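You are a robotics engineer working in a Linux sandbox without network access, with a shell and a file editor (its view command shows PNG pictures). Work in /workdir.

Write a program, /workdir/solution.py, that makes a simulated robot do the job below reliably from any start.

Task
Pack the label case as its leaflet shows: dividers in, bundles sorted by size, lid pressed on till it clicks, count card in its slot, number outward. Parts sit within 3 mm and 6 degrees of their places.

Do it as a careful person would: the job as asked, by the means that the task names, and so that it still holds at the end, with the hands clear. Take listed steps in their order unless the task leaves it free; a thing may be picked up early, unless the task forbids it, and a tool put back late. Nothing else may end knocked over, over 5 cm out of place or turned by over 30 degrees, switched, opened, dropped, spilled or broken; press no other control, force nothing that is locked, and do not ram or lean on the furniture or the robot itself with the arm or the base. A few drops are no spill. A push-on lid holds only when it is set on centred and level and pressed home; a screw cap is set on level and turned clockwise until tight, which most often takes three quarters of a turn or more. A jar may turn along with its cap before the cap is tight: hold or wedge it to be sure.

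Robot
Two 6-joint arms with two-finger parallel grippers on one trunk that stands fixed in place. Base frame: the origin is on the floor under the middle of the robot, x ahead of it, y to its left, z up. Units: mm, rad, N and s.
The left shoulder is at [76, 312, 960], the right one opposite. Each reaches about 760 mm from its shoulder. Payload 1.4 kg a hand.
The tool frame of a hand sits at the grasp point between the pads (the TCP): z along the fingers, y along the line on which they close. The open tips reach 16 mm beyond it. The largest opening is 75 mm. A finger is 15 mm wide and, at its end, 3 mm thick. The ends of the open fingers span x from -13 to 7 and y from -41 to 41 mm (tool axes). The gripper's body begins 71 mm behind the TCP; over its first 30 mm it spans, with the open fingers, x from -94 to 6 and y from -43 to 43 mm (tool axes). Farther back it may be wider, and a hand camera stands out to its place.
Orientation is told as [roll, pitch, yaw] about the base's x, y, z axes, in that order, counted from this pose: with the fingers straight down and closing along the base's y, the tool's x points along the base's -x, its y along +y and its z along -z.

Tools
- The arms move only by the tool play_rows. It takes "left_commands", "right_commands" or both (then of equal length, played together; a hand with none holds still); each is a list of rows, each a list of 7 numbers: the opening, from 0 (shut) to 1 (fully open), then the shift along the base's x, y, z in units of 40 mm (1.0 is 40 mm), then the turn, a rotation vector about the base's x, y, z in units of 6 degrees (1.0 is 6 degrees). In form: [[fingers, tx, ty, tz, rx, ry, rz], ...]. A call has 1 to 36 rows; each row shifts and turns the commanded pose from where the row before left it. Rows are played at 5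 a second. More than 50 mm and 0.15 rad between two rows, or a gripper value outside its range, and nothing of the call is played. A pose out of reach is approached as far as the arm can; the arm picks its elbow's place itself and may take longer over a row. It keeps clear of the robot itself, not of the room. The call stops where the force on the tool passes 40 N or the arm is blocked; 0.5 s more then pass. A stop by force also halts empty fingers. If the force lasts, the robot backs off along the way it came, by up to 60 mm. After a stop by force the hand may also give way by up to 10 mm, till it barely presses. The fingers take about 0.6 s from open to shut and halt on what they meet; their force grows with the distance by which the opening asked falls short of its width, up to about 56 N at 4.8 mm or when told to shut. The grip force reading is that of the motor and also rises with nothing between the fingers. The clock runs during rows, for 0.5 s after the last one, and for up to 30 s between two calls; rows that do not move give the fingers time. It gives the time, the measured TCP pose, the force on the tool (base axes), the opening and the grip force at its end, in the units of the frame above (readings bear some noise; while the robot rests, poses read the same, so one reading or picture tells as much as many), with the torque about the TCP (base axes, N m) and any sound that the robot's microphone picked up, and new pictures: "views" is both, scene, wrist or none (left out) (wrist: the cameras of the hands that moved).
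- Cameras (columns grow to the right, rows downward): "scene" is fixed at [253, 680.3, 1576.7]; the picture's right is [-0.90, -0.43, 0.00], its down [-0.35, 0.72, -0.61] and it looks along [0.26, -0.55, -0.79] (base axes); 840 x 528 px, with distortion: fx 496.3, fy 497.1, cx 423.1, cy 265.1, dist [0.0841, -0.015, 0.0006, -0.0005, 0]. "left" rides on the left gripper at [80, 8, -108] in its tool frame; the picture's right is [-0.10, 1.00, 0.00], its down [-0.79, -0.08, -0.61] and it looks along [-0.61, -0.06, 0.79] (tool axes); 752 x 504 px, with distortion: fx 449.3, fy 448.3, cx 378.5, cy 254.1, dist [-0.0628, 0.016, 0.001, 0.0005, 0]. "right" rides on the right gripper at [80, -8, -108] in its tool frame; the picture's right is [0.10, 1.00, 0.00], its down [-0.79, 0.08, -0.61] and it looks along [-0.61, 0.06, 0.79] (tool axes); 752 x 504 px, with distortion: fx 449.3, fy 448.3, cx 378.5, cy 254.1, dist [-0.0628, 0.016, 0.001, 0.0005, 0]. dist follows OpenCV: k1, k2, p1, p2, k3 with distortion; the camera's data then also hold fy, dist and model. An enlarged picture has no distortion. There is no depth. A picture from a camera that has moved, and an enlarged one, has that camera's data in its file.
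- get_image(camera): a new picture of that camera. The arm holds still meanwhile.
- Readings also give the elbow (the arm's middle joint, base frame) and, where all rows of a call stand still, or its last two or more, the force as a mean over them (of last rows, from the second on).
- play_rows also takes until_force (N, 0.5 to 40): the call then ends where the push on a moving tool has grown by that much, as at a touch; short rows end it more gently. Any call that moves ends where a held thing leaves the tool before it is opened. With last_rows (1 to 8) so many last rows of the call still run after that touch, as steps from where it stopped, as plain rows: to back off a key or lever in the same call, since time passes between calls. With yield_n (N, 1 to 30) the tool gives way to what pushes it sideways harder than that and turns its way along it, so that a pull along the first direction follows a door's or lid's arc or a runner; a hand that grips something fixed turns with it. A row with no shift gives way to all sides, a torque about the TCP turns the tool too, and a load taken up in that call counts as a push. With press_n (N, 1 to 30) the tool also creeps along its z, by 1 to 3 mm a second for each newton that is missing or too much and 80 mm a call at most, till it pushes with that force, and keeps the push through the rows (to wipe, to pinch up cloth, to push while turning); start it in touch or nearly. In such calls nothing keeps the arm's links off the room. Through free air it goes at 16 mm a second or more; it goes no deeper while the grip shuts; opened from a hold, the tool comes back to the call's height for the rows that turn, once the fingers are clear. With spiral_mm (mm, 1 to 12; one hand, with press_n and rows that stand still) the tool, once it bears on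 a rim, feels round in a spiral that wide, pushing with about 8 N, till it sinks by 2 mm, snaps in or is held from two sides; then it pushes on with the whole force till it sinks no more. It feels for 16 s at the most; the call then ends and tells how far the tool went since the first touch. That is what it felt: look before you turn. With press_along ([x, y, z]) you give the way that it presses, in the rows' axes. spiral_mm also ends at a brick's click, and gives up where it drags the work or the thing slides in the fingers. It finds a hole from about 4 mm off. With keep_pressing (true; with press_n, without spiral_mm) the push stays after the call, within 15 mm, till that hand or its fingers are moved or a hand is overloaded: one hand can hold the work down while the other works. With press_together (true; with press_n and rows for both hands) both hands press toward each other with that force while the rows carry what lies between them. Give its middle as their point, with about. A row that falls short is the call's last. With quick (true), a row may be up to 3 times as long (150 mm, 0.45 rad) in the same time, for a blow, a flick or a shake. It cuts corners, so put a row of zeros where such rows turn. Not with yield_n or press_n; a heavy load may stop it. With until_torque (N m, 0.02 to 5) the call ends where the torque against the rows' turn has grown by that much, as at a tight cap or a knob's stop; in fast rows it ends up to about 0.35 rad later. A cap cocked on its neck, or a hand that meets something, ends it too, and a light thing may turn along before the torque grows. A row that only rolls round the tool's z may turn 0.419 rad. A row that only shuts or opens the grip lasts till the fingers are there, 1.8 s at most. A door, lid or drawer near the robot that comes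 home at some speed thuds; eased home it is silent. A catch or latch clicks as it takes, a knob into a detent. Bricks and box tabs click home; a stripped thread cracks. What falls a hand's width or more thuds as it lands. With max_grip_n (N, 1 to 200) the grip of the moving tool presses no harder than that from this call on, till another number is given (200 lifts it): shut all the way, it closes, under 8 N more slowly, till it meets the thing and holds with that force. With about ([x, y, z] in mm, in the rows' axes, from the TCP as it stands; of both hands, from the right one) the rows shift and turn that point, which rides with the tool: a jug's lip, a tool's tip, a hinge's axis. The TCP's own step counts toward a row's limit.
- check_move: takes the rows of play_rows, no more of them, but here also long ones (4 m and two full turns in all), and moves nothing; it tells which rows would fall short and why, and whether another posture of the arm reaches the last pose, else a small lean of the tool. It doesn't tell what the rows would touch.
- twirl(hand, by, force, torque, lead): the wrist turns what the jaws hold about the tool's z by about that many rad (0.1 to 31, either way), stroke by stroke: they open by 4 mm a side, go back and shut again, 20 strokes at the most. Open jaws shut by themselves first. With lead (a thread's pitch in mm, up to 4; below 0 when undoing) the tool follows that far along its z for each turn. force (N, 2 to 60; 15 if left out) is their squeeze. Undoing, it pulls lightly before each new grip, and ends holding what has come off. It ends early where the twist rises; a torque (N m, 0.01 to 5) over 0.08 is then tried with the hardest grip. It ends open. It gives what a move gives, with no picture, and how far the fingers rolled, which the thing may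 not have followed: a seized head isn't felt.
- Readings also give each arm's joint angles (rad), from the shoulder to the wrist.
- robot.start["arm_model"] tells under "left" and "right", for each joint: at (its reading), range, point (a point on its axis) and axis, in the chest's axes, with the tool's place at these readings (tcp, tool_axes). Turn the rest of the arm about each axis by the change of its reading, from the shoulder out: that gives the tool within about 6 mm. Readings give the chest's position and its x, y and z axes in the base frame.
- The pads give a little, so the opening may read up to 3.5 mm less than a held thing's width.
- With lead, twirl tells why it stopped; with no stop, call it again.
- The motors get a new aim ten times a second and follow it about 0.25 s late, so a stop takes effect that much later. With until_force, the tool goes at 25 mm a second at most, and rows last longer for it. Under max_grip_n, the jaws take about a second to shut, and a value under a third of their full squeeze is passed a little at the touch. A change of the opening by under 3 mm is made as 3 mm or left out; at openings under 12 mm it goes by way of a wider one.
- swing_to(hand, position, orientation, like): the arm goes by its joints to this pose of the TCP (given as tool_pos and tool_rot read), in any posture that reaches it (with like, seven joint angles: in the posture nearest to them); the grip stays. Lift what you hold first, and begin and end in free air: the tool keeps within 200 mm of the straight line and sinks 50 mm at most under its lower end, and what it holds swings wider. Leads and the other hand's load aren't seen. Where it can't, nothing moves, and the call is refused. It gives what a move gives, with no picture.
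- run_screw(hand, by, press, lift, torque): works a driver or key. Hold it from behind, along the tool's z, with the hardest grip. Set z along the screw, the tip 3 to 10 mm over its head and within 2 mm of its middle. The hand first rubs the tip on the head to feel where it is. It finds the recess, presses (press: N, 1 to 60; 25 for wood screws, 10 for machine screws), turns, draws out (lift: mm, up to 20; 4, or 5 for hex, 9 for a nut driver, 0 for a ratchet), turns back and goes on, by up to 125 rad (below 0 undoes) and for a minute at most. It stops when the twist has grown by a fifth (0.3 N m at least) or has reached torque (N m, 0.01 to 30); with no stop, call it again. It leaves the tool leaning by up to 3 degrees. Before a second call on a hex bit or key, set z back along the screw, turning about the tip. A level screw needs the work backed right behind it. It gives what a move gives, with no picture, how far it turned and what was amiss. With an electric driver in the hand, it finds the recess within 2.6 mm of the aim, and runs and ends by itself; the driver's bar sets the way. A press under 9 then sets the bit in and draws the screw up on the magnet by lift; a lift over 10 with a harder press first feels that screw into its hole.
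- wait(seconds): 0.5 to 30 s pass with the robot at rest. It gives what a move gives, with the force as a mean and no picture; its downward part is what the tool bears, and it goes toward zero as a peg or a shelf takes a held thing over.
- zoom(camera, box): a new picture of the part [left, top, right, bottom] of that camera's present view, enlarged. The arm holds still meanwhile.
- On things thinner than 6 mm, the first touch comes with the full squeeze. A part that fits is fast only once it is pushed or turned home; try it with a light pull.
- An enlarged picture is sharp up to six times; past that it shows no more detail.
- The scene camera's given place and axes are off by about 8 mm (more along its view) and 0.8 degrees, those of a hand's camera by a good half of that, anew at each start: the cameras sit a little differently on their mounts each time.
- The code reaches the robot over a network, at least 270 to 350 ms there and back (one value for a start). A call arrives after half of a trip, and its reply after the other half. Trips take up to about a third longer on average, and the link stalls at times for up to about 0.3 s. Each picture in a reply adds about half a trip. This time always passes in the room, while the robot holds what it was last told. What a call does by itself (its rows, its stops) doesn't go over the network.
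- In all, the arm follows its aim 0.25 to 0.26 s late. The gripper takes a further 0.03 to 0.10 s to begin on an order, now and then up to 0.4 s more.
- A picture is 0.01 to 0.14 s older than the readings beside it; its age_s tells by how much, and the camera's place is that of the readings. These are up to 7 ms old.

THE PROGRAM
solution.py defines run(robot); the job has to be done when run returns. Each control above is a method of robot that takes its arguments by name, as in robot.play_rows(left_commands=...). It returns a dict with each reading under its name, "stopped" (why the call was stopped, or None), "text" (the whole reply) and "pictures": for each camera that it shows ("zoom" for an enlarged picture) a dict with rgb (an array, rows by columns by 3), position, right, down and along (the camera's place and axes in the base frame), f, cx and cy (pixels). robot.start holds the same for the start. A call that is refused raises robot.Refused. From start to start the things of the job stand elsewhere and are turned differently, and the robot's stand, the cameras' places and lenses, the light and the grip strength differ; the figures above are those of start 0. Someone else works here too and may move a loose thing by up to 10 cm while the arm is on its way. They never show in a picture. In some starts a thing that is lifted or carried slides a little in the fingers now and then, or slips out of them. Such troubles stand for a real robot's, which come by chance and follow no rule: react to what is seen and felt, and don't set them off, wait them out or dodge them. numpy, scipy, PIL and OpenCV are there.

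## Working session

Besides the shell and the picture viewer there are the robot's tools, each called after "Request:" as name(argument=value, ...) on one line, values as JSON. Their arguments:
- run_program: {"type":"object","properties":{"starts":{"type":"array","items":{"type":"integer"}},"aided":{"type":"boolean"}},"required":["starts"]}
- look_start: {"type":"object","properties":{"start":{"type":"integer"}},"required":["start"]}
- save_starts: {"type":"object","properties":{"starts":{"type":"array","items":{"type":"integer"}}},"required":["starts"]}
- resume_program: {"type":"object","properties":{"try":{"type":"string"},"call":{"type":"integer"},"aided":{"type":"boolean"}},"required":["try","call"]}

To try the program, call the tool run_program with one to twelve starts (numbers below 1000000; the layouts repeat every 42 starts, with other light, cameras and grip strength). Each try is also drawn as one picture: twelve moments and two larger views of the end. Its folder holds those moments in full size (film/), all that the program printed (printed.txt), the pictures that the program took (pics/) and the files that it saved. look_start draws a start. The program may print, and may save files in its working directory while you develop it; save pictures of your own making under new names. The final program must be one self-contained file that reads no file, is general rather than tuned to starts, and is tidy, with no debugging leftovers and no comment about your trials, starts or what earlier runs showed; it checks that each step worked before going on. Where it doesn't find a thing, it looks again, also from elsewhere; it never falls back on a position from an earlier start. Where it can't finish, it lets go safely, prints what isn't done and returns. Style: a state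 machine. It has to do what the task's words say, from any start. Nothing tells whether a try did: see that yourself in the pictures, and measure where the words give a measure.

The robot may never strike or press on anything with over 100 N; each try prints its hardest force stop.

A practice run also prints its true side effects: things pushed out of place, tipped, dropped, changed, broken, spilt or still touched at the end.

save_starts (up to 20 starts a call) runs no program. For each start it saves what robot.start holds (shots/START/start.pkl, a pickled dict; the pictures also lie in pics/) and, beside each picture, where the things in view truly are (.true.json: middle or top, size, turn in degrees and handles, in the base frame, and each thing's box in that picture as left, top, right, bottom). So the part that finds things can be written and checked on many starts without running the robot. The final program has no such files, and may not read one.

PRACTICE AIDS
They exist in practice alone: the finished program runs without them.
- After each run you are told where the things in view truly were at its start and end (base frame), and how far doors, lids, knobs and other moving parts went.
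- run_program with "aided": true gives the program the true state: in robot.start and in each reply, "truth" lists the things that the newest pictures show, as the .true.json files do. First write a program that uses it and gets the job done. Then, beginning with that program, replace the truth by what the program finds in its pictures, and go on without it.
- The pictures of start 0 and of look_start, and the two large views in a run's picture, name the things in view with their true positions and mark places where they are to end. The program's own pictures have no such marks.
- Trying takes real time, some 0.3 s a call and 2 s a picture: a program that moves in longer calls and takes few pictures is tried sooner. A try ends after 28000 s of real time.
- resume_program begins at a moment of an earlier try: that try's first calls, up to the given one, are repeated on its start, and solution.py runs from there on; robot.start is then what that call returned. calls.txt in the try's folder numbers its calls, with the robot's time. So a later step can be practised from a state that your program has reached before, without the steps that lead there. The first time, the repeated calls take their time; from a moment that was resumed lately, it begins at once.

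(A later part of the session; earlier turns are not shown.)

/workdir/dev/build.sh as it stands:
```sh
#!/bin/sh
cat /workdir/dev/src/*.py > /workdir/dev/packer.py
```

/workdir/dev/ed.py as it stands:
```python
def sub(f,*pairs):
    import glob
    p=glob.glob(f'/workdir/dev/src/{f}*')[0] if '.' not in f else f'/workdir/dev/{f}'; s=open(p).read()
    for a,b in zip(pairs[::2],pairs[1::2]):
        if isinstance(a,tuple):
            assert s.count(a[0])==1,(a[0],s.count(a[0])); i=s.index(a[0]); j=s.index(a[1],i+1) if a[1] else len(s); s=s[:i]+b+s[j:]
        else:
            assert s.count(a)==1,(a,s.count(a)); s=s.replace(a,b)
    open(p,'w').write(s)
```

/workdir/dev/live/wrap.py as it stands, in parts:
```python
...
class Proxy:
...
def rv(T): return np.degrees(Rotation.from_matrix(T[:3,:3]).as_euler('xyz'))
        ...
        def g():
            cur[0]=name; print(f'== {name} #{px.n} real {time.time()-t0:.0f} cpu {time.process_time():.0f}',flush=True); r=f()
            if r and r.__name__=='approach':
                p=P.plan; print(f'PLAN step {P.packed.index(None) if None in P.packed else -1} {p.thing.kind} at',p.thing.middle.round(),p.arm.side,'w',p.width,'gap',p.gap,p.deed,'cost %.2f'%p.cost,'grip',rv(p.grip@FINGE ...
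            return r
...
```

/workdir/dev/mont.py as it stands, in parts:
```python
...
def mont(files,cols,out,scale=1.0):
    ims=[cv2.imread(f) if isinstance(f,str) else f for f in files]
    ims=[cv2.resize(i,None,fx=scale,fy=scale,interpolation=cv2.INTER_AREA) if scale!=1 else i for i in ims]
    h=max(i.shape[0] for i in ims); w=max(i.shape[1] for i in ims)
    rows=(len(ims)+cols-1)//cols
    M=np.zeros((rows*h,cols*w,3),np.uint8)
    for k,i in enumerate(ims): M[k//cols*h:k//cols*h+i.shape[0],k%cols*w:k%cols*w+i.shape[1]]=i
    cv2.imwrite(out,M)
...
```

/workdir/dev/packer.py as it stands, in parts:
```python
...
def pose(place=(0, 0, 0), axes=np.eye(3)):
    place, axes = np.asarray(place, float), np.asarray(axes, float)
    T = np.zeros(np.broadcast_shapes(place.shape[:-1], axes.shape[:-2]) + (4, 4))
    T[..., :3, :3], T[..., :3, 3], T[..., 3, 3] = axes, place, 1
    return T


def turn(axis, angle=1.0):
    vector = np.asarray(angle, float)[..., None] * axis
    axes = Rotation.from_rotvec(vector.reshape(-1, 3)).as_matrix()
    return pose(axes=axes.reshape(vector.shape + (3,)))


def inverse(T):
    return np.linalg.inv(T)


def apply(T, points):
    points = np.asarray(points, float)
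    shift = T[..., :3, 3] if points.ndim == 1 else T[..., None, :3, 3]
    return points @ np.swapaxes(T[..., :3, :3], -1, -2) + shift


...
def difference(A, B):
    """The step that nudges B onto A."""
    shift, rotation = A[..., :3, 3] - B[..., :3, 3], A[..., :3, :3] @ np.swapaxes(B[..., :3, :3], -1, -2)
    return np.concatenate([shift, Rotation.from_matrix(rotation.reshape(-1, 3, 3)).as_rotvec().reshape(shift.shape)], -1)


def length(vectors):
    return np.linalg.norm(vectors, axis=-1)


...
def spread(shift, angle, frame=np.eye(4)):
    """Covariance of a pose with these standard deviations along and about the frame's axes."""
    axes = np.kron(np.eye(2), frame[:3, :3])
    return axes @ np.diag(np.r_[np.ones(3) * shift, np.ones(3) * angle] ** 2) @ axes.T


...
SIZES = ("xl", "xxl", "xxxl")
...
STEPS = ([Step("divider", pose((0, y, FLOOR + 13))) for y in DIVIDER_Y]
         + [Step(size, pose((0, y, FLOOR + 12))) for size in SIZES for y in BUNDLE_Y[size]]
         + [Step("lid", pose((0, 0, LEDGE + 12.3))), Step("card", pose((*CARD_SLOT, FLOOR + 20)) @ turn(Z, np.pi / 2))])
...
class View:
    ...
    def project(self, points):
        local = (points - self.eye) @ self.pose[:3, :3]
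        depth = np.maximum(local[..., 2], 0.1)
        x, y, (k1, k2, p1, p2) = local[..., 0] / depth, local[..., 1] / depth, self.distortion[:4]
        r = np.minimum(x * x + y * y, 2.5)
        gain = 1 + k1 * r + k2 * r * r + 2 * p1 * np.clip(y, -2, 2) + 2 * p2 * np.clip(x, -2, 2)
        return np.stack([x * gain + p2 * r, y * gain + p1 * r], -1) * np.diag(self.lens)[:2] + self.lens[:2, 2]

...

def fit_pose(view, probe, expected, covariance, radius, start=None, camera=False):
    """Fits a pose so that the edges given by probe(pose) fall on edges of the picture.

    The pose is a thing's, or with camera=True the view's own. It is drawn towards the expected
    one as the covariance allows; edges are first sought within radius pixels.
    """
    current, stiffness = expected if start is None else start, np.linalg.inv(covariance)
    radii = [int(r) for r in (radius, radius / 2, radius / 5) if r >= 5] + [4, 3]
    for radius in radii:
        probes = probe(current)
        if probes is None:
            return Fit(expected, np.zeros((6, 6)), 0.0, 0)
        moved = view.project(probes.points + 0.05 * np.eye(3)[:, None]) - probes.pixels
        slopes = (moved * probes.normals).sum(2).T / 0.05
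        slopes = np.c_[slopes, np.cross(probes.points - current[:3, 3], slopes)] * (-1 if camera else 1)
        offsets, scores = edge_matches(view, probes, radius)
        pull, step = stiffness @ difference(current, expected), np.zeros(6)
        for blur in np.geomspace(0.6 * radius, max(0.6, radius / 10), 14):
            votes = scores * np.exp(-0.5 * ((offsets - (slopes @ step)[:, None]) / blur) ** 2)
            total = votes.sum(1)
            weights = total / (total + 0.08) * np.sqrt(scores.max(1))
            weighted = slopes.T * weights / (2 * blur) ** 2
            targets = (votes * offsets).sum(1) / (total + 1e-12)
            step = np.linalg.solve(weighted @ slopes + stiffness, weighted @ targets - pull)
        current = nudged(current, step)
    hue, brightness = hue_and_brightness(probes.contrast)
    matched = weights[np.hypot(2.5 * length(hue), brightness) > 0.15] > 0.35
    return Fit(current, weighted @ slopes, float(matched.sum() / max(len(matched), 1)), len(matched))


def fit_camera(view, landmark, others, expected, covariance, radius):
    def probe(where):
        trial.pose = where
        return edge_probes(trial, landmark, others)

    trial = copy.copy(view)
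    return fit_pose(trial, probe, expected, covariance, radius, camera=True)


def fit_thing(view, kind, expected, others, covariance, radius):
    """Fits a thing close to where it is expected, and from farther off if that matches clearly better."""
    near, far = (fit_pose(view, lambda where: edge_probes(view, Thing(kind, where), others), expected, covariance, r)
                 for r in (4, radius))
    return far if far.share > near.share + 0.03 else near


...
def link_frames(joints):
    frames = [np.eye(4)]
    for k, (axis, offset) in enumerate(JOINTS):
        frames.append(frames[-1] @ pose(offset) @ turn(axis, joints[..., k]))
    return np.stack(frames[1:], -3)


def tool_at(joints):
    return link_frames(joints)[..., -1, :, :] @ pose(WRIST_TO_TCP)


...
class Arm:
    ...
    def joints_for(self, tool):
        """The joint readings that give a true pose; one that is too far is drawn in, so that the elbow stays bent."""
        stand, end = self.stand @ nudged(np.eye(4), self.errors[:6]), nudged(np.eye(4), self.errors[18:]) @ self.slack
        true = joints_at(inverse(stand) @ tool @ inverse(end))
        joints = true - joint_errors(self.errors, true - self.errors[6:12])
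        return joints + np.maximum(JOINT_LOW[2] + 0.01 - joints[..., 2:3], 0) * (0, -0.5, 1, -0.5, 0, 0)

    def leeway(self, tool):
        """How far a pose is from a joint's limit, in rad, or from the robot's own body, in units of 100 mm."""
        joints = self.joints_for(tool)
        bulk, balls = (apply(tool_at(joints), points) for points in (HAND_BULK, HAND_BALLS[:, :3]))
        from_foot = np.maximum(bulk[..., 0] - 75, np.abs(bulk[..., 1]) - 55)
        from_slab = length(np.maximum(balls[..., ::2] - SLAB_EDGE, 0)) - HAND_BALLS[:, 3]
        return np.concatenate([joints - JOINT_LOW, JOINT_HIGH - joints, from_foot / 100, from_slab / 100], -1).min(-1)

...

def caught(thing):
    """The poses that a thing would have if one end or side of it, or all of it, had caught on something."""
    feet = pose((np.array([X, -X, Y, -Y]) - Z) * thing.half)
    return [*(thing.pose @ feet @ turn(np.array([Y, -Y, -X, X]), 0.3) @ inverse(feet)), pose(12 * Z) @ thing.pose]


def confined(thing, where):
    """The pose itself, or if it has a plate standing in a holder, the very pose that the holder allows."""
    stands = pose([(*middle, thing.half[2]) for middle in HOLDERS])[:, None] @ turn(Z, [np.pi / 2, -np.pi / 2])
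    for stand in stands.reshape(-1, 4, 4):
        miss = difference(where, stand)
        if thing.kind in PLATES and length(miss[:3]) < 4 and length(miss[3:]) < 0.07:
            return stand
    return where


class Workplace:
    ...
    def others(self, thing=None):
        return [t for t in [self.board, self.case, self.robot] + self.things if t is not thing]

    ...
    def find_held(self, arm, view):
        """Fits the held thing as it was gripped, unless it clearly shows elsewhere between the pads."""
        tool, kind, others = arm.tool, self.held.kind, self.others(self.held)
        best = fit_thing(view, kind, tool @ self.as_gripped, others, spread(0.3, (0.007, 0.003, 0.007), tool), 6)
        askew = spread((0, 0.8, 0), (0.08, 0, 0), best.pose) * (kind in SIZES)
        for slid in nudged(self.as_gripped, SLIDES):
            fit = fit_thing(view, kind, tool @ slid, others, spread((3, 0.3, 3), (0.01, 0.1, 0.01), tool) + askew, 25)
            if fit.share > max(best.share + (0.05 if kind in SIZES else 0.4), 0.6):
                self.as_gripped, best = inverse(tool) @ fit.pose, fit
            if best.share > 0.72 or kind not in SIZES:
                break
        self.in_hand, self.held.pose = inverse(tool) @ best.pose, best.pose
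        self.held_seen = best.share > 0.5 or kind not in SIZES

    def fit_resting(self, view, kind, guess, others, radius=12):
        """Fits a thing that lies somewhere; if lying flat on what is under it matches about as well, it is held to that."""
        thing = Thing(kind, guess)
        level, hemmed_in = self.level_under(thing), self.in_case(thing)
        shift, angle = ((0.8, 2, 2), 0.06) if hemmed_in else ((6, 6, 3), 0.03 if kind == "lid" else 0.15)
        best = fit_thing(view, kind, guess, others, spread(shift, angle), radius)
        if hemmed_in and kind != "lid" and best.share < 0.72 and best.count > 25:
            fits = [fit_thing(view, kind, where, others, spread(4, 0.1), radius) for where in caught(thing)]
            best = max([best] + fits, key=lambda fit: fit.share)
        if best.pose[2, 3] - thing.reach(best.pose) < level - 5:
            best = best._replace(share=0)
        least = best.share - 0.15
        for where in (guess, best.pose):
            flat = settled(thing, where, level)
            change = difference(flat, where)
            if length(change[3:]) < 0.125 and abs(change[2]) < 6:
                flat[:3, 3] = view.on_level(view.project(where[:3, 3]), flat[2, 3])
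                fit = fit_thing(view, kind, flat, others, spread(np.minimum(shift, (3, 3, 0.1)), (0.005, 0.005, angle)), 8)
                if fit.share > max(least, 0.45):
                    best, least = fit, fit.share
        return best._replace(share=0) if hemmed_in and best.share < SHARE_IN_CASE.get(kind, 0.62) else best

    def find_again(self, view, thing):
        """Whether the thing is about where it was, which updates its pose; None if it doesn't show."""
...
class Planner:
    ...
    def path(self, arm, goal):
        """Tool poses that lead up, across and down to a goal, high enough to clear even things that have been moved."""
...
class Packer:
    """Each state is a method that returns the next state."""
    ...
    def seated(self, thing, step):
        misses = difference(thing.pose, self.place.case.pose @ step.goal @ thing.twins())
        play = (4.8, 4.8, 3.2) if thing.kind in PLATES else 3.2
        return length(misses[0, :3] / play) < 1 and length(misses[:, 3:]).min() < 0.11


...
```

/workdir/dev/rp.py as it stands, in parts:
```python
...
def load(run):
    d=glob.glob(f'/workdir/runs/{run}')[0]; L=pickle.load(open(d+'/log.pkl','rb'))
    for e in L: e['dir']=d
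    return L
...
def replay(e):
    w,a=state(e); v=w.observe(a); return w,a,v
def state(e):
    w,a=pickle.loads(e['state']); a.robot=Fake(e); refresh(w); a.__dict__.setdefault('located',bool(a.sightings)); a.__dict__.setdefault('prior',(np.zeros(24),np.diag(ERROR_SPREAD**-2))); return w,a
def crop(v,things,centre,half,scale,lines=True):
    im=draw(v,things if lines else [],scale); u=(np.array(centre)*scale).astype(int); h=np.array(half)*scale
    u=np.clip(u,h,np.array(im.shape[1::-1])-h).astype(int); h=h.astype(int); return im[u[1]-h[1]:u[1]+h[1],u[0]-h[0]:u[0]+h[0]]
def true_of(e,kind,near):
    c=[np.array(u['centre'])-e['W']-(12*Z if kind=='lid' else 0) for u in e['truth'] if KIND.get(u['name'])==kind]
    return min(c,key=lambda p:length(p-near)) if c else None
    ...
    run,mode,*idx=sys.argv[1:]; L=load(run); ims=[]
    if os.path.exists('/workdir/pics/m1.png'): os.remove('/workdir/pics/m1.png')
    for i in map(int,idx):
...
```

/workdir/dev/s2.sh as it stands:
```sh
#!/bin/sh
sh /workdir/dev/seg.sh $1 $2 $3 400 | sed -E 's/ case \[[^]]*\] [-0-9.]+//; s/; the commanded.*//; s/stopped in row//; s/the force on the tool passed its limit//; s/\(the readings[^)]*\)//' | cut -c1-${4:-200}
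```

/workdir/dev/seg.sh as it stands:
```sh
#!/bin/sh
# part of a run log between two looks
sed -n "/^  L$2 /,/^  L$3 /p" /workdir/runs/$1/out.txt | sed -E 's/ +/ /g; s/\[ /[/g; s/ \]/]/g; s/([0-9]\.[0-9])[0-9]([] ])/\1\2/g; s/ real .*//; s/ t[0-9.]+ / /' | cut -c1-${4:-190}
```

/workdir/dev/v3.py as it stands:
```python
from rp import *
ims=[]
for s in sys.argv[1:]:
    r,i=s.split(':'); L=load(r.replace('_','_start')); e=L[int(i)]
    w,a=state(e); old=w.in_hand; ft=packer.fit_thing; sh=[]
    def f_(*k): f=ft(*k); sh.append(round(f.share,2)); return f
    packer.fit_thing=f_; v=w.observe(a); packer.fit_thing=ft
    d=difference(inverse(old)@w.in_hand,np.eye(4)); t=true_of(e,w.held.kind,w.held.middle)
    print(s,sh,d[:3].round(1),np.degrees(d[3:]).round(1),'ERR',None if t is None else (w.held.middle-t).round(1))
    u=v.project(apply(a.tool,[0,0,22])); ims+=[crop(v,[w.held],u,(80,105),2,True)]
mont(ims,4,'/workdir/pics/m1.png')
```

```bash
cd /workdir/dev && cat > v11.py <<'E'
import re,glob,sys,numpy as np
N=lambda s:np.array(s.split(),float)
for f in sorted(sum([glob.glob(f'/workdir/runs/{p}_start*/out.txt') for p in sys.argv[1:]],[])):
    kind='';seq=[]
    def flush():
        if seq and kind in('lid','card','divider'):
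            S=np.array([s[1] for s in seq]);T=np.array([s[2] for s in seq]);E=np.array([s[3] for s in seq])
            if np.abs(T).max()>3 or np.nanmedian(np.linalg.norm(E,axis=1))>2.3 or np.linalg.norm(S-S[0],axis=1).max()>2.2 or np.linalg.norm(S[0])>4.5:
                print(f[14:-8],kind,seq[0][0],len(seq),'slide',S[0].round(1),S[-1].round(1),'tip',T[0],T[-1],'err',E[0],E[-1])
        seq.clear()
    for l in open(f):
        if l.startswith('PLAN'): flush(); kind=l.split()[3]
        m=re.match(r'  (L\d+).* slide \[(.*?)\] (\S+)(?: ERR \[(.*?)\])?',l)
        if m: seq.append((m[1],N(m[2]),float(m[3]),N(m[4]) if m[4] else np.full(3,np.nan)))
    flush()
E
python v11.py 024 025 028 030 2>/dev/null
```

```text
024_start105 divider L10 4 slide [0.7 0.2 0.3] [0.7 0.1 0.3] tip -0.0 -0.0 err [-2.5 -1.4 -0.8] [-1.9 -2.5 -0.8]
024_start105 lid L123 7 slide [ 2.8 -0.  -2.4] [ 2.7  0.5 -0.9] tip 1.6 -0.5 err [-1.6 -0.8  1. ] [ 0.5 -0.4 -0.6]
024_start87 divider L9 6 slide [-0.5  0.2  1.2] [-0.6  0.1  1.1] tip -0.2 -0.1 err [ 1.2 -1.  -1.8] [ 2.8 -0.2 -1.4]
024_start87 lid L124 12 slide [ 0.3 -0.1  0.6] [ 1.6 -0.3 -0.2] tip -0.0 0.8 err [-0.1 -0.1 -0. ] [-2.7 -1.8  0.3]
024_start89 lid L123 10 slide [0.2 0.  2.7] [ 1.3 -0.1  0.7] tip -0.2 0.5 err [ 1.4 -0.4 -1.4] [-0.6 -0.6 -0.3]
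024_start89 card L137 5 slide [ 0. -0.  0.] [ 0. -0.  0.] tip -0.3 -0.3 err [ 3.6 -0.8 -1.1] [ 3.7 -1.7 -0.7]
024_start90 card L161 12 slide [0.4 0.  0.9] [0.4 0.  0.9] tip -0.1 -0.1 err [-0.1 -2.7  0.1] [-0.4 -1.9  0.9]
024_start92 lid L140 12 slide [ 1.5 -0.4 -2.7] [-1.2 -0.   3.7] tip 2.1 -0.0 err [-2.7  0.1  0.5] [ 2.2 -0.2 -2.4]
024_start94 lid L137 12 slide [ 3.1 -0.1 -0.4] [0.7 0.1 2.8] tip 3.0 1.4 err [-1.8 -0.1  1.5] [ 2.3  1.4 -1.8]
024_start96 lid L134 8 slide [ 0.7 -0.   1. ] [-0.5  0.1  3.3] tip 0.3 -0.0 err [ 0.7 -0.5 -1. ] [ 4.   0.  -2.4]
024_start96 card L146 7 slide [-0.2 -0.   0.7] [-0.1  0.1  0.7] tip -0.1 -0.1 err [ 3.8 -2.9 -0.7] [ 3.7 -4.4 -1.2]
024_start97 lid L114 9 slide [-0.2 -0.1  0.6] [-0.6  0.3  2.9] tip 0.2 0.6 err [ 1.8 -0.2 -1.2] [ 2.9 -1.  -3.4]
024_start98 lid L109 33 slide [-0.6 -0.1  3.2] [ 0.5 -0.4 11.2] tip -0.1 -1.0 err [ 1.8 -0.1 -3.6] [ 1.4 -1.  -2.2]
025_start103 card L114 7 slide [-0.8  0.1 -1.1] [-0.8  0.  -1.1] tip -0.0 -0.0 err [ 2.4  1.  -0.7] [ 2.3 -0.5 -0.7]
025_start128 card L139 7 slide [1.2 0.  0.6] [1.2 0.  0.7] tip 0.2 0.2 err [ 3.4 -0.9  0.4] [ 3.7 -1.   0.3]
025_start144 lid L143 8 slide [-0.8 -0.1  1.2] [-1.2  0.3  1.1] tip 0.3 -0.1 err [ 2.1 -0.5 -3.6] [ 2.1  1.3 -3.3]
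025_start91 lid L140 6 slide [ 0.3 -0.2  0.1] [ 1.8  0.3 -0.1] tip 0.1 -0.1 err [ 2.5 -0.2 -1.8] [ 0.4  0.3 -1.8]
028_start249 divider L14 7 slide [1.7 0.2 2.1] [1.6 0.1 2.1] tip 0.1 0.1 err [ 1.9 -0.8 -0.9] [ 2.1 -1.  -0.6]
028_start250 divider L18 4 slide [ 1.3 -0.2  3.9] [2.8 0.6 4.9] tip 0.1 3.5 err [ 0.7 -1.7  0. ] [ 0.2  0.1 -0.9]
028_start254 divider L17 26 slide [1.1 0.  1.3] [ 1.5 -0.5  1.5] tip 0.3 0.3 err [-1.5 -3.5 -0.4] [-1.6 -3.4 -0.4]
028_start254 divider L50 8 slide [0.9 0.1 0.1] [-1.3  0.2 -1.2] tip -0.1 0.4 err [-1.8  0.6 -1.8] [-2.6 -0.2  0.1]
028_start254 card L169 6 slide [-1.6  0.3  0.1] [-1.5  0.2  0.1] tip -0.1 -0.1 err [ 2.1  0.8 -1.3] [ 1.8 -0.5 -0.7]
028_start257 divider L27 10 slide [-2.3  0.  -1.8] [-4.9  0.  -3.8] tip -0.1 7.9 err [-0.7  0.4  0.3] [1.4 0.1 2. ]
028_start257 divider L39 4 slide [2.4 0.2 3.1] [2.3 0.1 3. ] tip 0.2 0.2 err [ 1.6 -0.5 -0.9] [ 2.6  0.  -0.4]
028_start257 card L153 7 slide [0.1 0.  0.4] [0.1 0.  0.4] tip 0.2 0.2 err [ 3.2 -1.4 -2. ] [ 2.6 -1.7 -1.6]
028_start264 divider L16 78 slide [1.9 0.2 2.3] [1.8 0.4 2.2] tip 0.1 0.1 err [26.9 -9.3 27.5] [2.  0.1 1.2]
028_start264 divider L107 4 slide [-0.9  0.  -0.2] [-0.7 -0.   1. ] tip 0.0 7.2 err [-0.2  0.4 -0. ] [ 2.9 -0.1 -1.4]
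028_start264 divider L113 7 slide [ 1.4 -0.   2.6] [1.4 0.1 2.6] tip -0.1 -0.1 err [ 0.8 -1.7 -3.3] [ 4.6 -2.8  0.2]
028_start264 lid L224 5 slide [ 1.7 -0.   1.5] [2.1 0.  1.1] tip 0.2 0.4 err [ 4.1 -2.7 -0.3] [ 3.1 -2.6 -0.8]
028_start264 card L234 15 slide [-0.3  0.  -1.3] [-0.3  0.  -1.3] tip -0.2 -0.3 err [  8.5 -10.4  18. ] [ 5.2 -2.9  2.1]
028_start264 card L259 7 slide [-0.1 -0.1 -0.1] [-0.1 -0.2 -0.1] tip -0.1 -0.1 err [ 3.9 -3.9 -0.4] [ 3.7 -3.7  0. ]
028_start282 divider L24 5 slide [-0.  -0.2  0.9] [ 0.1 -0.1  0.9] tip -0.1 -0.1 err [2.4 0.1 1.2] [2.5 0.3 0.4]
030_start296 divider L20 4 slide [ 1.4 -0.   0.4] [ 1.1 -0.   0.3] tip 0.2 0.2 err [ 2.1  0.8 -0. ] [ 4.1  1.5 -0.6]
030_start296 divider L26 3 slide [ 3.6 -0.3  3.2] [3.6 0.  3.2] tip 0.2 0.2 err [-0.4 -0.6 -0.1] [-1.  -0.   0.2]
030_start299 divider L26 3 slide [1.3 0.5 2.6] [1.4 0.1 2.6] tip -0.1 -0.1 err [ 1.7 -1.   2.7] [ 2.6 -1.4  3.1]
030_start299 divider L33 5 slide [0.5 0.  0.6] [ 0.5 -0.   0.6] tip -0.0 -0.1 err [ 2.  -1.2  0.7] [ 2.5 -0.9  0.7]
030_start299 card L150 7 slide [-0.4  0.2 -0.4] [-0.4  0.2 -0.4] tip -0.1 -0.1 err [ 3.8 -1.4 -0.7] [ 4.1 -1.8 -0.5]
030_start300 lid L142 5 slide [ 1.6  0.  -1. ] [ 1.7  0.  -1.1] tip -0.0 0.2 err [-0.5 -1.4 -0.6] [ 0.2 -2.5 -0.8]
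030_start304 lid L109 14 slide [ 0.5 -0.1  1.3] [ 3.5 -0.4  4.6] tip 0.1 0.1 err [-0.9 -0.   4.7] [-0.3 -0.4  0.3]
030_start306 divider L13 7 slide [2.6 0.1 3.1] [2.8 0.1 3.1] tip 0.1 0.1 err [ 1.5 -1.2  3. ] [ 1.3 -2.3  2.6]
030_start306 divider L27 6 slide [1.7 0.1 2.5] [3.9 0.6 3. ] tip -0.0 2.3 err [ 0.8 -1.   1.7] [-0.7  0.3 -0.4]
030_start306 lid L148 59 slide [ 1.6 -0.2  0.3] [ 1.  -0.3 -0.6] tip -0.0 1.6 err [-1.9 -0.6 -0.2] [ 1.7 -0.7  0. ]
030_start306 card L211 26 slide [0.1 0.1 0.2] [0.9 0.1 1.5] tip -0.1 0.7 err [ 4.4 -2.  -1.3] [ 4.2 -4.6 -2.1]
030_start312 divider L18 3 slide [-0.1  0.1  0.3] [-0.1  0.1  0.3] tip -0.0 -0.0 err [-2.2  0.8 -1. ] [-2.2  0.8 -0. ]
030_start313 card L125 6 slide [ 0.1  0.  -0.7] [ 0.1  0.1 -0.7] tip -0.0 -0.0 err [ 2.9  1.  -0.1] [ 2.3 -1.3  0.1]
```

```bash
cd /workdir/dev && python - <<'E'
from ed import sub
sub('30','def fit_pose(view, probe, expected, covariance, radius, start=None, camera=False):','def fit_pose(view, probe, expected, covariance, radius, camera=False):',
'current, stiffness = expected if start is None else start, np.linalg.inv(covariance)','current, stiffness = expected, np.linalg.inv(covariance)',
'''def fit_camera(view, landmark, others, expected, covariance, radius):
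''','''def fit_camera(view, landmark, others, expected, covariance, radius):
    """Fits the camera by a wide search, and close to where it is expected if that matches clearly better."""
''',
'''    return fit_pose(trial, probe, expected, covariance, radius, camera=True)
''','''    near, far = (fit_pose(trial, probe, expected, covariance, r, camera=True) for r in (4, radius))
    return near if near.share > far.share + 0.03 else far
''')
sub('50','''        askew = spread((0, 0.8, 0), (0.08, 0, 0), best.pose) * (kind in SIZES)
''','''        play = spread((3, 0.3, 3), (0.01, 0.015 if kind == "lid" else 0.1, 0.01), tool)
        play += spread((0, 0.8, 0), (0.08, 0, 0), best.pose) * (kind in SIZES)
''','others, spread((3, 0.3, 3), (0.01, 0.1, 0.01), tool) + askew, 25)','others, play, 25)')
E
sh build.sh; python v3.py 030_306:150 030_306:151 030_306:152 030_304:109 030_304:110 030_304:111 2>&1 | cut -c1-200; sh s2.sh 030_start318 100 108 190
```

```text
030_306:150 [0.37, 0.56] [0.5 0.2 0. ] [0.3 0.2 0.9] ERR [-1.1 -0.1 -0.3]
030_306:151 [0.43, 0.47] [ 0.5 -0.1  0. ] [-0.3  0.3 -0.8] ERR [-0.6  0.1  0.3]
030_306:152 [0.28, 0.45] [-0.6 -0.1 -0.1] [-0.2 -0.3 -0.8] ERR [-1.4 -1.1  0.2]
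030_304:109 [0.21, 0.54] [-0.2 -0.1 -0.4] [-0.2  0.2 -0.1] ERR [-0.9 -0.   4.7]
030_304:110 [0.09, 0.53] [0.7 0.1 0.7] [ 0.3 -0.2  0.2] ERR [ 0.2 -0.6  6.3]
030_304:111 [0.08, 0.55] [-0.3 -0.1 -0.2] [-0.2  0.  -0. ] ERR [-0.2 -0.1  6.3]
 L100 #305 tool [-1.8 -67.1 46.7] lag 0.8 b1.00/53 c0.95/619 h0.90/107 h0.92/107 off [-0.4 0.4 9.8] [-0.0 0.0 -0.1] slide [-0.0 0.0 -0.1] 0.1 ERR [0.6 0.9 -0.1]
== release #305
 #306 r n2 g33 d [0. 0. 0.] w 32.9 0.0 F [0.1, 0.0, 0.5] 
 #307 r n3 g33 d [-0.2 -0.5 15.5] w 32.9 0.1 F [-3.9, -1.8, 0.2] 
 #308 r n2 g33 d [-0.3 -0.6 33.9] w 32.9 0.1 F [-0.4, -0.4, -1.5] 
== verify #308
 L101 #309 tool [-3.3 -68.1 93.6] lag -0.8 b1.00/102 c0.90/532
 again xxxl True 0.88/82 at [-1.4 -67.7 16.] [0. -0. -0.] moved [-0.7 0.3 0.] [0. -0.1 -0.2] ERR [0.1 0.3 0.]
== choose #309
PLAN step 9 xxxl at [-256. 127. 12.] right w 27.8 gap 7.0 pack cost 1.8 grip [0. -18. 0.] skew 0 target [0. -97. 16.] [0. 0. -0.]
== approach #309
 #310 r n26 g42 d [-251.7 187.0 -29.0] w 42.2 0.1 F [0.6, 0.5, 0.8] 
 L102 #311 tool [-253.8 125.3 65.5] lag 1.3 b0.89/36 c0.00/0
 again xxxl True 0.86/141 at [-255.4 127.2 11.9] [0. -0. 113.] moved [0.1 -0.1 -0.0] [0.2 0.2 -0.3] ERR [0.2 0.3 -0.]
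== grasp #311
 #312 r n2 g42 d [0.2 -0.4 -8.6] w 42.2 0.0 F [-0.7, 0.2, 1.2] 
 #313 r n4 g42 d [-0.2 -0.0 -22.3] w 42.2 0.1 F [0.3, 0.4, 2.0] {'until_force': 15} 
 #314 r n2 g42 d [-1.2 -2.5 -10.2] w 42.2 0.1 F [0.9, -0.9, 2.0] {'until_force': 15} 
 #315 r n2 g42 d [-1.1 -2.5 -10.1] w 42.2 0.0 F [0.9, 0.2, 2.2] {'until_force': 15} 
 #316 r n2 g42 d [-1.1 -2.4 -10.1] w 42.2 0.0 F [0.1, 0.1, 2.4] {'until_force': 15} 
== back_away #316
 #317 r n4 g42 d [0.1 -0.3 29.9] w 42.2 0.0 F [0.0, 0.1, 0.0] 
== choose #317
== survey #317
 #318 r n18 g75 d [-54.2 -15.8 86.2] w 75.1 0.0 F [0.7, 1.1, 0.8] STOP  6 (right hand): the arm was blocked (arm near the robot's body)
== back_away #318
 #319 r n4 g75 d [1.8 -0.1 29.9] w 75.1 0.1 F [-0.2, 0.4, -1.0] EXTRA {'stops so far': 1}
== choose #319
== survey #319
 #320 r n15 g75 d [-45.1 -15.2 37.2] w 75.1 0.1 F [-0.6, -0.6, -0.3] EXTRA {'stops so far': 1}
 L103 #321 tool [-313.7 98.2 157.6] lag -0.9 b0.27/315 c0.73/281
 again xxxl False 0.29/116 at [-264.3 24.7 9.7] [2. 23. -176.] moved [0. 0. 0.] [0. 0. 0.] ERR [0.2 0.7 -0.3]
 again xxxl False 0.42/104 at [-255.4 127.2 11.9] [0. -0. 113.] moved [0. 0. 0.] [0. 0. 0.] ERR [0.2 0.3 -0.]
== choose #321
== search #321
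 #322 r n24 g75 d [118.5 -600.1 55.9] w 75.1 0.1 F [-0.7, -0.7, -0.4] EXTRA {'stops so far': 1}
 #323 l n16 g75 d [-82.6 -362.0 -59.2] w 74.7 0.1 F [0.9, -0.9, 1.2] EXTRA {'stops so far': 1}
 L104 #324 tool [-278.8 143.3 159.7] lag 1.2 b0.74/587 c0.71/90
 new xxxl [-255.4 127.2 11.9] [0. 0. 114.] True ERR [0.2 0.2 -0.]
 #325 l n6 g75 d [19.8 -57.3 -0.2] w 74.7 0.1 F [0.3, -0.4, 1.5] EXTRA {'stops so far': 1}
 L105 #326 tool [-258.5 86.7 158.8] lag 0.1 b0.74/430 c0.70/192
 new xxxl [-264.2 24.2 8.9] [2. 24. -176.] True ERR [0.4 0.3 -1.]
== choose #326
== search #326
== choose #326
PLAN step 9 xxxl at [-255. 127. 12.] right w 27.8 gap 7.0 pack cost 2.2 grip [0. -6. 0.] skew 6 target [-0. -97. 16.] [0. 0. 0.]
== approach #326
 #327 l n18 g75 d [61.4 418.6 58.8] w 74.7 0.1 F [-1.4, 0.0, -0.1] EXTRA {'stops so far': 1}
 #328 r n26 g42 d [-58.6 629.0 -151.1] w 41.8 0.0 F [-0.1, 0.1, 0.2] EXTRA {'stops so far': 1}
 L106 #329 tool [-251.0 129.4 67.3] lag 3.5 b1.00/29 c0.00/0
 again xxxl True 0.78/156 at [-255.1 127.2 12.0] [0. -0. 114.] moved [0.3 0.1 0.0] [0.1 0.1 -0.1] ERR [0.4 0.2 0.]
== grasp #329
 #330 r n2 g42 d [-0.4 -0.3 -9.1] w 41.8 0.0 F [-1.1, -2.7, -0.1] EXTRA {'stops so far': 1}
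 #331 r n4 g42 d [-2.1 -0.5 -22.3] w 41.8 0.0 F [4.0, 3.7, 4.5] {'until_force': 15} EXTRA {'stops so far': 1}
 #332 r n4 g42 d [-1.0 -2.3 -18.7] w 41.8 0.0 F [0.7, -2.6, 4.2] {'until_force': 15} EXTRA {'stops so far': 1}
 #333 r n4 g42 d [-0.8 -2.1 -18.4] w 41.8 0.1 F [0.6, -2.0, 4.4] {'until_force': 15} EXTRA {'stops so far': 1}
 #334 r n4 g42 d [-0.8 -2.1 -18.4] w 41.8 0.0 F [0.6, -1.0, 4.0] {'until_force': 15} EXTRA {'stops so far': 1}
== back_away #334
 #335 r n4 g42 d [3.1 0.9 29.8] w 41.8 0.0 F [-1.0, -0.3, -1.1] EXTRA {'stops so far': 1}
== choose #335
== survey #335
 #336 r n18 g75 d [-58.2 -18.7 73.0] w 74.7 0.0 F [0.4, -0.6, -0.4] EXTRA {'stops so far': 1}
 L107 #337 tool [-309.8 108.4 151.3] lag -1.8 b0.38/363 c0.81/273
 again xxxl False 0.29/105 at [-255.1 127.2 12.0] [0. -0. 114.] moved [0. 0. 0.] [0. 0. 0.] ERR [0.4 0.2 0.]
 again xxxl False 0.33/78 at [-264.2 24.2 8.9] [2. 24. -176.] moved [0. 0. 0.] [0. 0. 0.] ERR [0.4 0.3 -1.]
== choose #337
== search #337
 #338 r n25 g75 d [115.1 -611.4 61.8] w 74.7 0.2 F [-0.4, 0.8, -0.3] EXTRA {'stops so far': 1}
 #339 l n20 g75 d [-80.4 -479.9 -58.2] w 74.7 0.0 F [-0.3, 1.2, -0.2] EXTRA {'stops so far': 1}
 L108 #340 tool [-280.8 25.2 161.2] lag 0.5 b0.73/408 c0.67/79
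```

```bash
cd /workdir/dev && ls ../runs/030_start318 && sed -n '313,318p' ../runs/030_start318/calls.txt | cut -c1-250; grep -E '^  L1(09|1[0-5]) ' ../runs/030_start304/out.txt | sed -E 's/ case \[[^]]*\] [-0-9.]+//; s/ +/ /g' | cut -c1-190; sh s2.sh 030_start318 108 112 190 | grep -E 'PLAN|^ L|==' ; python - <<'E'
from rp import *
L=load('030_start318')
for i in(102,106):
    w,a=state(L[i]); T=a.tool
    for dz in(0,-15,-20,-30):
        t=pose(dz*Z)@T; j=a.joints_for(t); balls=apply(tool_at(j),HAND_BALLS[:,:3])
        print(i,dz,j.round(2),a.leeway(t).round(2),(a.foot@tool_at(j))[:3,3].round(),(length(np.maximum(balls[...,::2]-SLAB_EDGE,0))-HAND_BALLS[:,3]).round())
    print(apply(a.foot,link_frames(j)[:,:3,3]).round(), rv(a.foot@tool_at(j)@FINGERS_DOWN).round())
E
```

```text
calls.txt
film
film.png
log.pkl
out.txt
pics
printed.txt
solution.py
313 520.3 s play_rows
314 521.4 s play_rows
315 522.5 s play_rows
316 523.6 s play_rows
317 525.2 s play_rows
318 527.3 s play_rows
 L109 #326 tool [-4.43 1.1 94.3 ] lag 0.8 b0.84/61 c0.88/423 h0.21/358 h0.53/301 off [-0.59 0.97 33.55] [-0.27 0.09 -0.27] slide [ 0.54 -0.06 1.26] 0.1 ERR [-0.9 -0. 4.7]
 L110 #328 tool [-5.73 -0.5 87.17] lag -1.3 b0.85/48 c0.56/532 h0.09/296 h0.56/305 off [-1.57 -0.63 27.11] [-0.17 0.25 -0.07] slide [-0.31 0.05 0.78] -0.1 ERR [ 0.2 -0.6 6.3]
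 L111 #330 tool [-4.9 0.1 75.35] lag -0.1 b0.91/46 c0.65/565 h0.08/212 h0.51/252 off [-0.87 -0.32 15.09] [-0.25 0.08 -0.19] slide [ 0.05 -0.07 0.88] -0.1 ERR [-0.2 -0.1 6.3]
 L112 #332 tool [-4.95 0.12 75.27] lag 0.0 b0.89/46 c0.63/563 h0.08/211 h0.57/256 off [-0.91 -0.38 14.93] [-0.18 0.15 -0.12] slide [ 0.05 -0. 0.97] 0.0 ERR [-0.2 -0. 6.1]
 L113 #339 tool [-2.73 0.79 67.17] lag 5.6 b0.81/43 c0.76/554 h0.11/211 h0.80/362 off [-0.84 -0.8 2.62] [ 0.11 -0.33 0.12] slide [ 3.49 -0.42 4.29] -0.1 ERR [-1.9 0.3 0.8]
 L114 #342 tool [-1.42 2.36 96.7 ] lag 1.0 b0.81/62 c0.88/236 h0.51/306 h0.48/307 off [ 0.67 -0.42 31.54] [-0.38 0.4 0.02] slide [ 3.61 -0.6 4.89] 0.3 ERR [-1.8 0.5 0.7]
 L115 #344 tool [-2.6 2.45 90.56] lag -1.3 b0.77/56 c0.87/368 h0.60/300 h0.57/302 off [-0.53 -0.53 25.45] [-0.51 0.38 0.01] slide [ 3.57 -0.61 4.86] 0.2 ERR [-2. 0.6 0.6]
 L108 #340 tool [-280.8 25.2 161.2] lag 0.5 b0.73/408 c0.67/79
== choose #340
== search #340
== choose #340
PLAN step 9 xxxl at [-255. 128. 12.] right w 27.8 gap 7.0 pack cost 2.2 grip [0. -33. 0.] skew 0 target [0. -97. 16.] [0. 0. 0.]
== approach #340
 L109 #343 tool [-252.1 122.6 63.5] lag -0.1 b0.88/48 c0.00/0
== grasp #343
== carry #347
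 L110 #349 tool [-5.9 -96.5 69.2] lag -0.7 b0.87/55 c0.99/301 h0.84/125 h0.86/126 off [0.0 1.2 32.3] [0.3 0.0 0.3] slide [-0.3 0.0 -0.2] -0.1 ERR [1.4 -0.3 -0.7]
== insert #349
 L111 #351 tool [-5.5 -99.5 66.4] lag 0.0 b0.80/55 c0.98/304 h0.85/123 h0.89/124 off [0.3 -1.4 29.4] [-0.0 0.0 -0.1] slide [-0.2 0.0 -0.2] -0.1 ERR [0.7 -1.6 -0.5]
 L112 #353 tool [-5.9 -100.5 57.9] lag 0.1 b1.00/27 c0.97/335 h0.81/118 h0.83/119 off [-0.1 -2.2 20.9] [-0.0 0.1 -0.2] slide [-0.2 0.0 -0.2] -0.1 ERR [1.3 -1.5 -0.]
102 0 [ 1.17  0.75  1.46  0.74 -0.26 -0.75] 0.25 [223. 115. 808.] [113.  25.  78.  25.]
102 -15 [ 1.17  0.78  1.48  0.69 -0.26 -0.75] 0.16 [223. 115. 793.] [109.  16.  74.  25.]
102 -20 [ 1.17  0.79  1.49  0.68 -0.26 -0.75] 0.13 [223. 115. 788.] [108.  13.  73.  25.]
102 -30 [ 1.17  0.81  1.5   0.65 -0.26 -0.75] 0.09 [223. 115. 778.] [106.   9.  72.  24.]
[[  60. -300.  960.]
 [  68. -282.  960.]
 [ 143. -106. 1142.]
 [ 230.   98. 1023.]
 [ 235.  110.  950.]
 [ 235.  110.  950.]] [  4. -18. 111.]
106 0 [ 1.19  1.01  0.99  1.18 -0.18 -0.74] 0.22 [226. 118. 812.] [130.  22.  77.  29.]
106 -15 [ 1.19  1.03  1.02  1.13 -0.18 -0.74] 0.15 [226. 119. 797.] [123.  15.  75.  28.]
106 -20 [ 1.19  1.03  1.03  1.12 -0.18 -0.74] 0.13 [226. 119. 792.] [121.  13.  74.  28.]
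106 -30 [ 1.19  1.05  1.04  1.09 -0.18 -0.74] 0.12 [226. 119. 782.] [118.  12.  74.  28.]
[[  60. -300.  960.]
 [  67. -282.  960.]
 [ 152.  -69. 1092.]
 [ 242.  156. 1024.]
 [ 241.  154.  950.]
 [ 241.  154.  950.]] [  9.  -6. 110.]
```

```bash
cd /workdir/dev && python - <<'E'
from ed import sub
sub('50','''            if fit.share > max(best.share + (0.05 if kind in SIZES else 0.4), 0.6):''','''            if fit.share > max(best.share + (0.05 if kind in SIZES else 0.4), 0.5 if kind == "lid" else 0.6):''')
E
sh build.sh; sh s2.sh 030_start318 144 175 170 | grep -E 'PLAN|again|^== (retry|release|insp|search)|^ L1(4[5-9])' | cut -c1-170
```

```text
== release #464
 L145 #469 tool [-86.6 -117.1 88.3] lag -0.6 b1.00/44 c0.89/273
 again card True 0.90/42 at [-50.7 -115.8 23.2] [11. -0. 91.] moved [1.0 0.2 -0.7] [0.3 11.2 1.6] ERR [-1.1 0.1 -0.7]
 L146 #471 tool [-86.0 -118.1 90.6] lag 0.7 b0.98/46 c0.90/271
 again card True 0.81/43 at [-49.7 -115.6 20.4] [29. 1. 90.] moved [1.1 0.2 -2.8] [-1.6 17.4 -1.3] ERR [-0.1 0.4 -3.6]
 L147 #473 tool [-79.4 -110.9 90.1] lag 0.6 b0.81/62 c0.82/250
 again card True 0.79/52 at [-48.8 -115.9 20.3] [28. -1. 91.] moved [0. -0.3 -0.1] [2.2 -1. 0.6] ERR [0.7 0. -3.7]
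PLAN step 12 card at [-49. -116. 20.] right w 2.0 gap 3.5 pack cost 4.2 grip [0. -24. 0.] skew 6 target [-51. -116. 24.] [0. 0. 90.]
 L148 #476 tool [-26.5 -118.5 69.1] lag -0.0 b0.77/172 c0.60/282
 again card True 0.54/46 at [-48.7 -116.7 24.] [0. 0. 90.] moved [0.4 -0.0 3.6] [-1.1 -27.4 -0.7] ERR [0.9 -0.8 -0.]
PLAN step 12 card at [-49. -117. 24.] right w 2.0 gap 7.0 pack cost 0.8 grip [0. 0. 0.] skew 0 target [-51. -116. 24.] [0. 0. 90.]
 L149 #478 tool [-49.0 -115.7 75.6] lag -0.8 b1.00/77 c0.71/207
 again card True 0.75/44 at [-49.8 -116.3 24.4] [3. -0. 89.] moved [-1.2 -0.0 0.4] [0.1 3.3 -1.] ERR [-0.2 -0.4 0.5]
== release #500
 again card True 0.69/42 at [-50.6 -116.3 24.] [-0. 0. 90.] moved [0.3 0.1 -0.] [-0. -0. -0.2] ERR [-0. -0.4 -0.]
== inspect #505
 again lid True 0.79/289 at [-0.8 -0.5 20.0] [-0. 1. -0.] moved [-0.4 -0.3 -0.1] [-0.4 0.9 -0.2] ERR [-0.3 -0.5 -1.]
 again card True 0.61/33 at [-51.1 -116.5 24.] [0. 0. 90.] moved [0.0 -0.1 0.] [-0. 0. 0.] ERR [-0.5 -0.6 0.]
```

```bash
cd /workdir/dev && cat > v12.py <<'E'
from rp import *
ims=[]
for s in sys.argv[1:]:
    r,i,k=s.split(':'); L=load(r.replace('_','_start')); e=L[int(i)]
    w,a,v=replay(e); t=[t for t in w.things if t.kind==k][0]
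    t.pose=w.case.pose@STEPS[-1].goal
    ft=packer.fit_thing; sh=[]
    def f_(*k): f=ft(*k); sh.append((round(f.share,2),f.count,difference(f.pose,t.pose).round(2).tolist())); return f
    packer.fit_thing=f_; f=w.fit_resting(v,k,t.pose,w.others(t)); packer.fit_thing=ft
    print(s,v.eye.round(),sh); u=v.project(t.middle)
    ims+=[crop(v,[t],u,(65,50),4,l) for l in(False,True)]
mont(ims,2,'/workdir/pics/m1.png')
E
python v12.py 030_318:145:card 030_318:147:card
```

```text
030_318:145:card [-219. -108.  149.] [(0.64, 42, [0.42, 0.24, 0.39, -0.0, 0.02, 0.03]), (0.22, 59, [-0.04, 2.39, 4.62, -0.29, -0.02, -0.03]), (0.21, 58, [0.84, -1.09, 3.92, 0.2, -0.05, -0.04]), (0.51, 49, [-1.0, 0.13, -3.5, 0.01, -0.3, 0.1]), (0.9, 42, [1.03, 0.24, -0.74, 0.01, 0.2, 0.03]), (0.5, 60, [1.72, 0.27, 9.4, 0.0, 0.06, 0.0]), (0.65, 43, [0.96, 0.26, 0.02, -0.0, 0.0, 0.03])]
030_318:147:card [-199.  -69.  161.] [(0.74, 54, [0.58, 0.7, 1.11, -0.01, 0.04, -0.0]), (0.73, 51, [0.66, 0.71, 0.01, -0.0, 0.0, 0.0]), (0.75, 52, [2.42, 0.29, 0.02, -0.0, 0.0, -0.02])]
```

View /workdir/pics/m1.png

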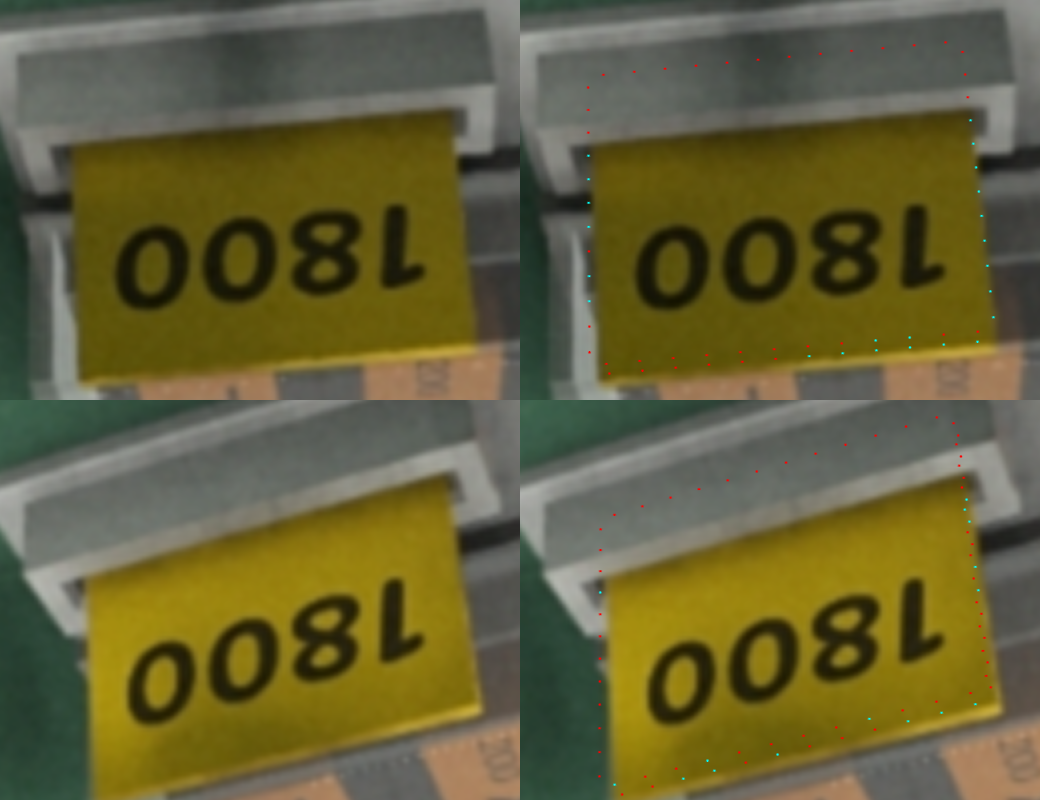

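```bash
cd /workdir/dev && cat > v13.py <<'E'
from rp import *
import collections
C=collections.Counter(); ang=[]
for d in sorted(sum([glob.glob(f'/workdir/runs/{p}_start*') for p in sys.argv[1:]],[])):
    r=os.path.basename(d); L=load(r); txt=open(d+'/out.txt').read().splitlines(); todo=[]; st=''
    for l in txt:
        if l.startswith('PLAN'): step=int(l.split()[2]); pack=' pack ' in l
        if l.startswith('== '): st=l.split()[1]
        if l.startswith('  L') and st=='verify' and pack and step in(0,1,12): todo.append((int(l.split()[0][1:]),step))
    for i,s in todo:
        e=L[i]; w,a,v=replay(e); k=STEPS[s].kind; g=w.case.pose@STEPS[s].goal
        t=min((t for t in w.things if t.kind==k),key=lambda t:length(t.middle-g[:3,3])); t.pose=g
        f=w.find_again(v,t); ok=Packer.seated(type('P',(),dict(place=w)),t,STEPS[s]); tr=true_of(e,k,g[:3,3]); m=difference(t.pose,g)
        C[k,f,bool(ok)]+=1
        if f: ang.append(length(m[3:]))
        if not(f and ok) or tr is not None and abs(tr[2]-g[2,3])>1.5: print(r,i,k,f,ok,m.round(2),None if tr is None else (tr-g[:3,3]).round(1))
print(C,np.percentile(ang,[50,90,95,99]).round(3))
E
python v13.py 024 025 > /tmp/a.txt 2>&1 & python v13.py 028 030 >/tmp/b.txt 2>&1; wait; cat /tmp/a.txt /tmp/b.txt
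python - <<'E'
from ed import sub
sub('50',('def caught(thing):','def confined'),'''def tipped(thing, angle):
    """The poses that a thing would have if it leant, or had caught on something, with one end or side raised."""
    feet = pose((np.array([X, -X, Y, -Y]) - Z) * thing.half)
    return list(thing.pose @ feet @ turn(np.array([Y, -Y, -X, X]), angle) @ inverse(feet))


''',('        if hemmed_in and kind != "lid" and best.share < 0.72','        if best.pose[2, 3] - thing.reach'),'''        leaning, caught = tipped(thing, 0.06), tipped(thing, 0.3) + [pose(12 * Z) @ guess]
        for starts, play in ((leaning, spread(0.8, 0.03)), (caught, spread(4, 0.1))):
            if hemmed_in and kind != "lid" and best.share < 0.72 and best.count > 25:
                best = max([best] + [fit_thing(view, kind, where, others, play, radius) for where in starts], key=lambda f: f.share)
''')
E
sh build.sh; echo AFTER; python v13.py 024 025 > /tmp/a.txt 2>&1 & python v13.py 028 030 >/tmp/b.txt 2>&1; wait; cat /tmp/a.txt /tmp/b.txt
```

```text
Counter({('divider', True, True): 48, ('card', True, True): 24}) [0.01 0.02 0.03 0.07]
028_start282 168 card True False [-1.93  1.19 -3.14  0.09  0.27  0.02] [-1.8  2.1 -0. ]
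030_start299 29 divider True False [ 2.63 -0.87  4.47  0.02  0.25  0.01] [0.2 0.  5. ]
030_start299 30 divider True True [ 0.   -0.16  0.01  0.   -0.    0.01] [ 0.3 -0.1  5. ]
030_start299 31 divider True True [ 0.   -0.2   0.01  0.   -0.    0.01] [ 0.2 -0.1  5. ]
030_start300 16 divider True False [ 0.48 -6.58 -0.01 -0.    0.   -0.01] [-0.3 -5.1  0. ]
030_start300 17 divider True False [ 0.01 -3.73 -3.56  0.14 -0.04 -0.02] [-0.4 -4.7  0. ]
030_start300 18 divider True False [ 0.03 -6.56  0.   -0.   -0.    0.01] [-0.4 -6.   0. ]
030_start318 145 card True False [ 1.03  0.24 -0.74  0.01  0.2   0.03] [2.1 0.1 0. ]
030_start318 146 card True False [ 0.43  0.2  -1.67  0.    0.3   0.03] [2.3 0.1 0. ]
Counter({('divider', True, True): 50, ('card', True, True): 27, ('divider', True, False): 4, ('card', True, False): 3}) [0.01 0.03 0.14 0.29]
AFTER
Counter({('divider', True, True): 48, ('card', True, True): 24}) [0.01 0.02 0.03 0.07]
028_start282 168 card True False [-1.93  1.19 -3.14  0.09  0.27  0.02] [-1.8  2.1 -0. ]
030_start299 29 divider True False [ 2.63 -0.87  4.47  0.02  0.25  0.01] [0.2 0.  5. ]
030_start299 30 divider True True [ 0.   -0.16  0.01  0.   -0.    0.01] [ 0.3 -0.1  5. ]
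030_start299 31 divider True True [ 0.   -0.2   0.01  0.   -0.    0.01] [ 0.2 -0.1  5. ]
030_start300 16 divider True False [ 0.48 -6.58 -0.01 -0.    0.   -0.01] [-0.3 -5.1  0. ]
030_start300 17 divider True False [ 0.01 -3.73 -3.56  0.14 -0.04 -0.02] [-0.4 -4.7  0. ]
030_start300 18 divider True False [ 0.03 -6.56  0.   -0.   -0.    0.01] [-0.4 -6.   0. ]
030_start318 145 card True False [ 1.03  0.24 -0.74  0.01  0.2   0.03] [2.1 0.1 0. ]
030_start318 146 card True False [ 0.43  0.2  -1.67  0.    0.3   0.03] [2.3 0.1 0. ]
Counter({('divider', True, True): 50, ('card', True, True): 27, ('divider', True, False): 4, ('card', True, False): 3}) [0.01 0.03 0.14 0.29]
```

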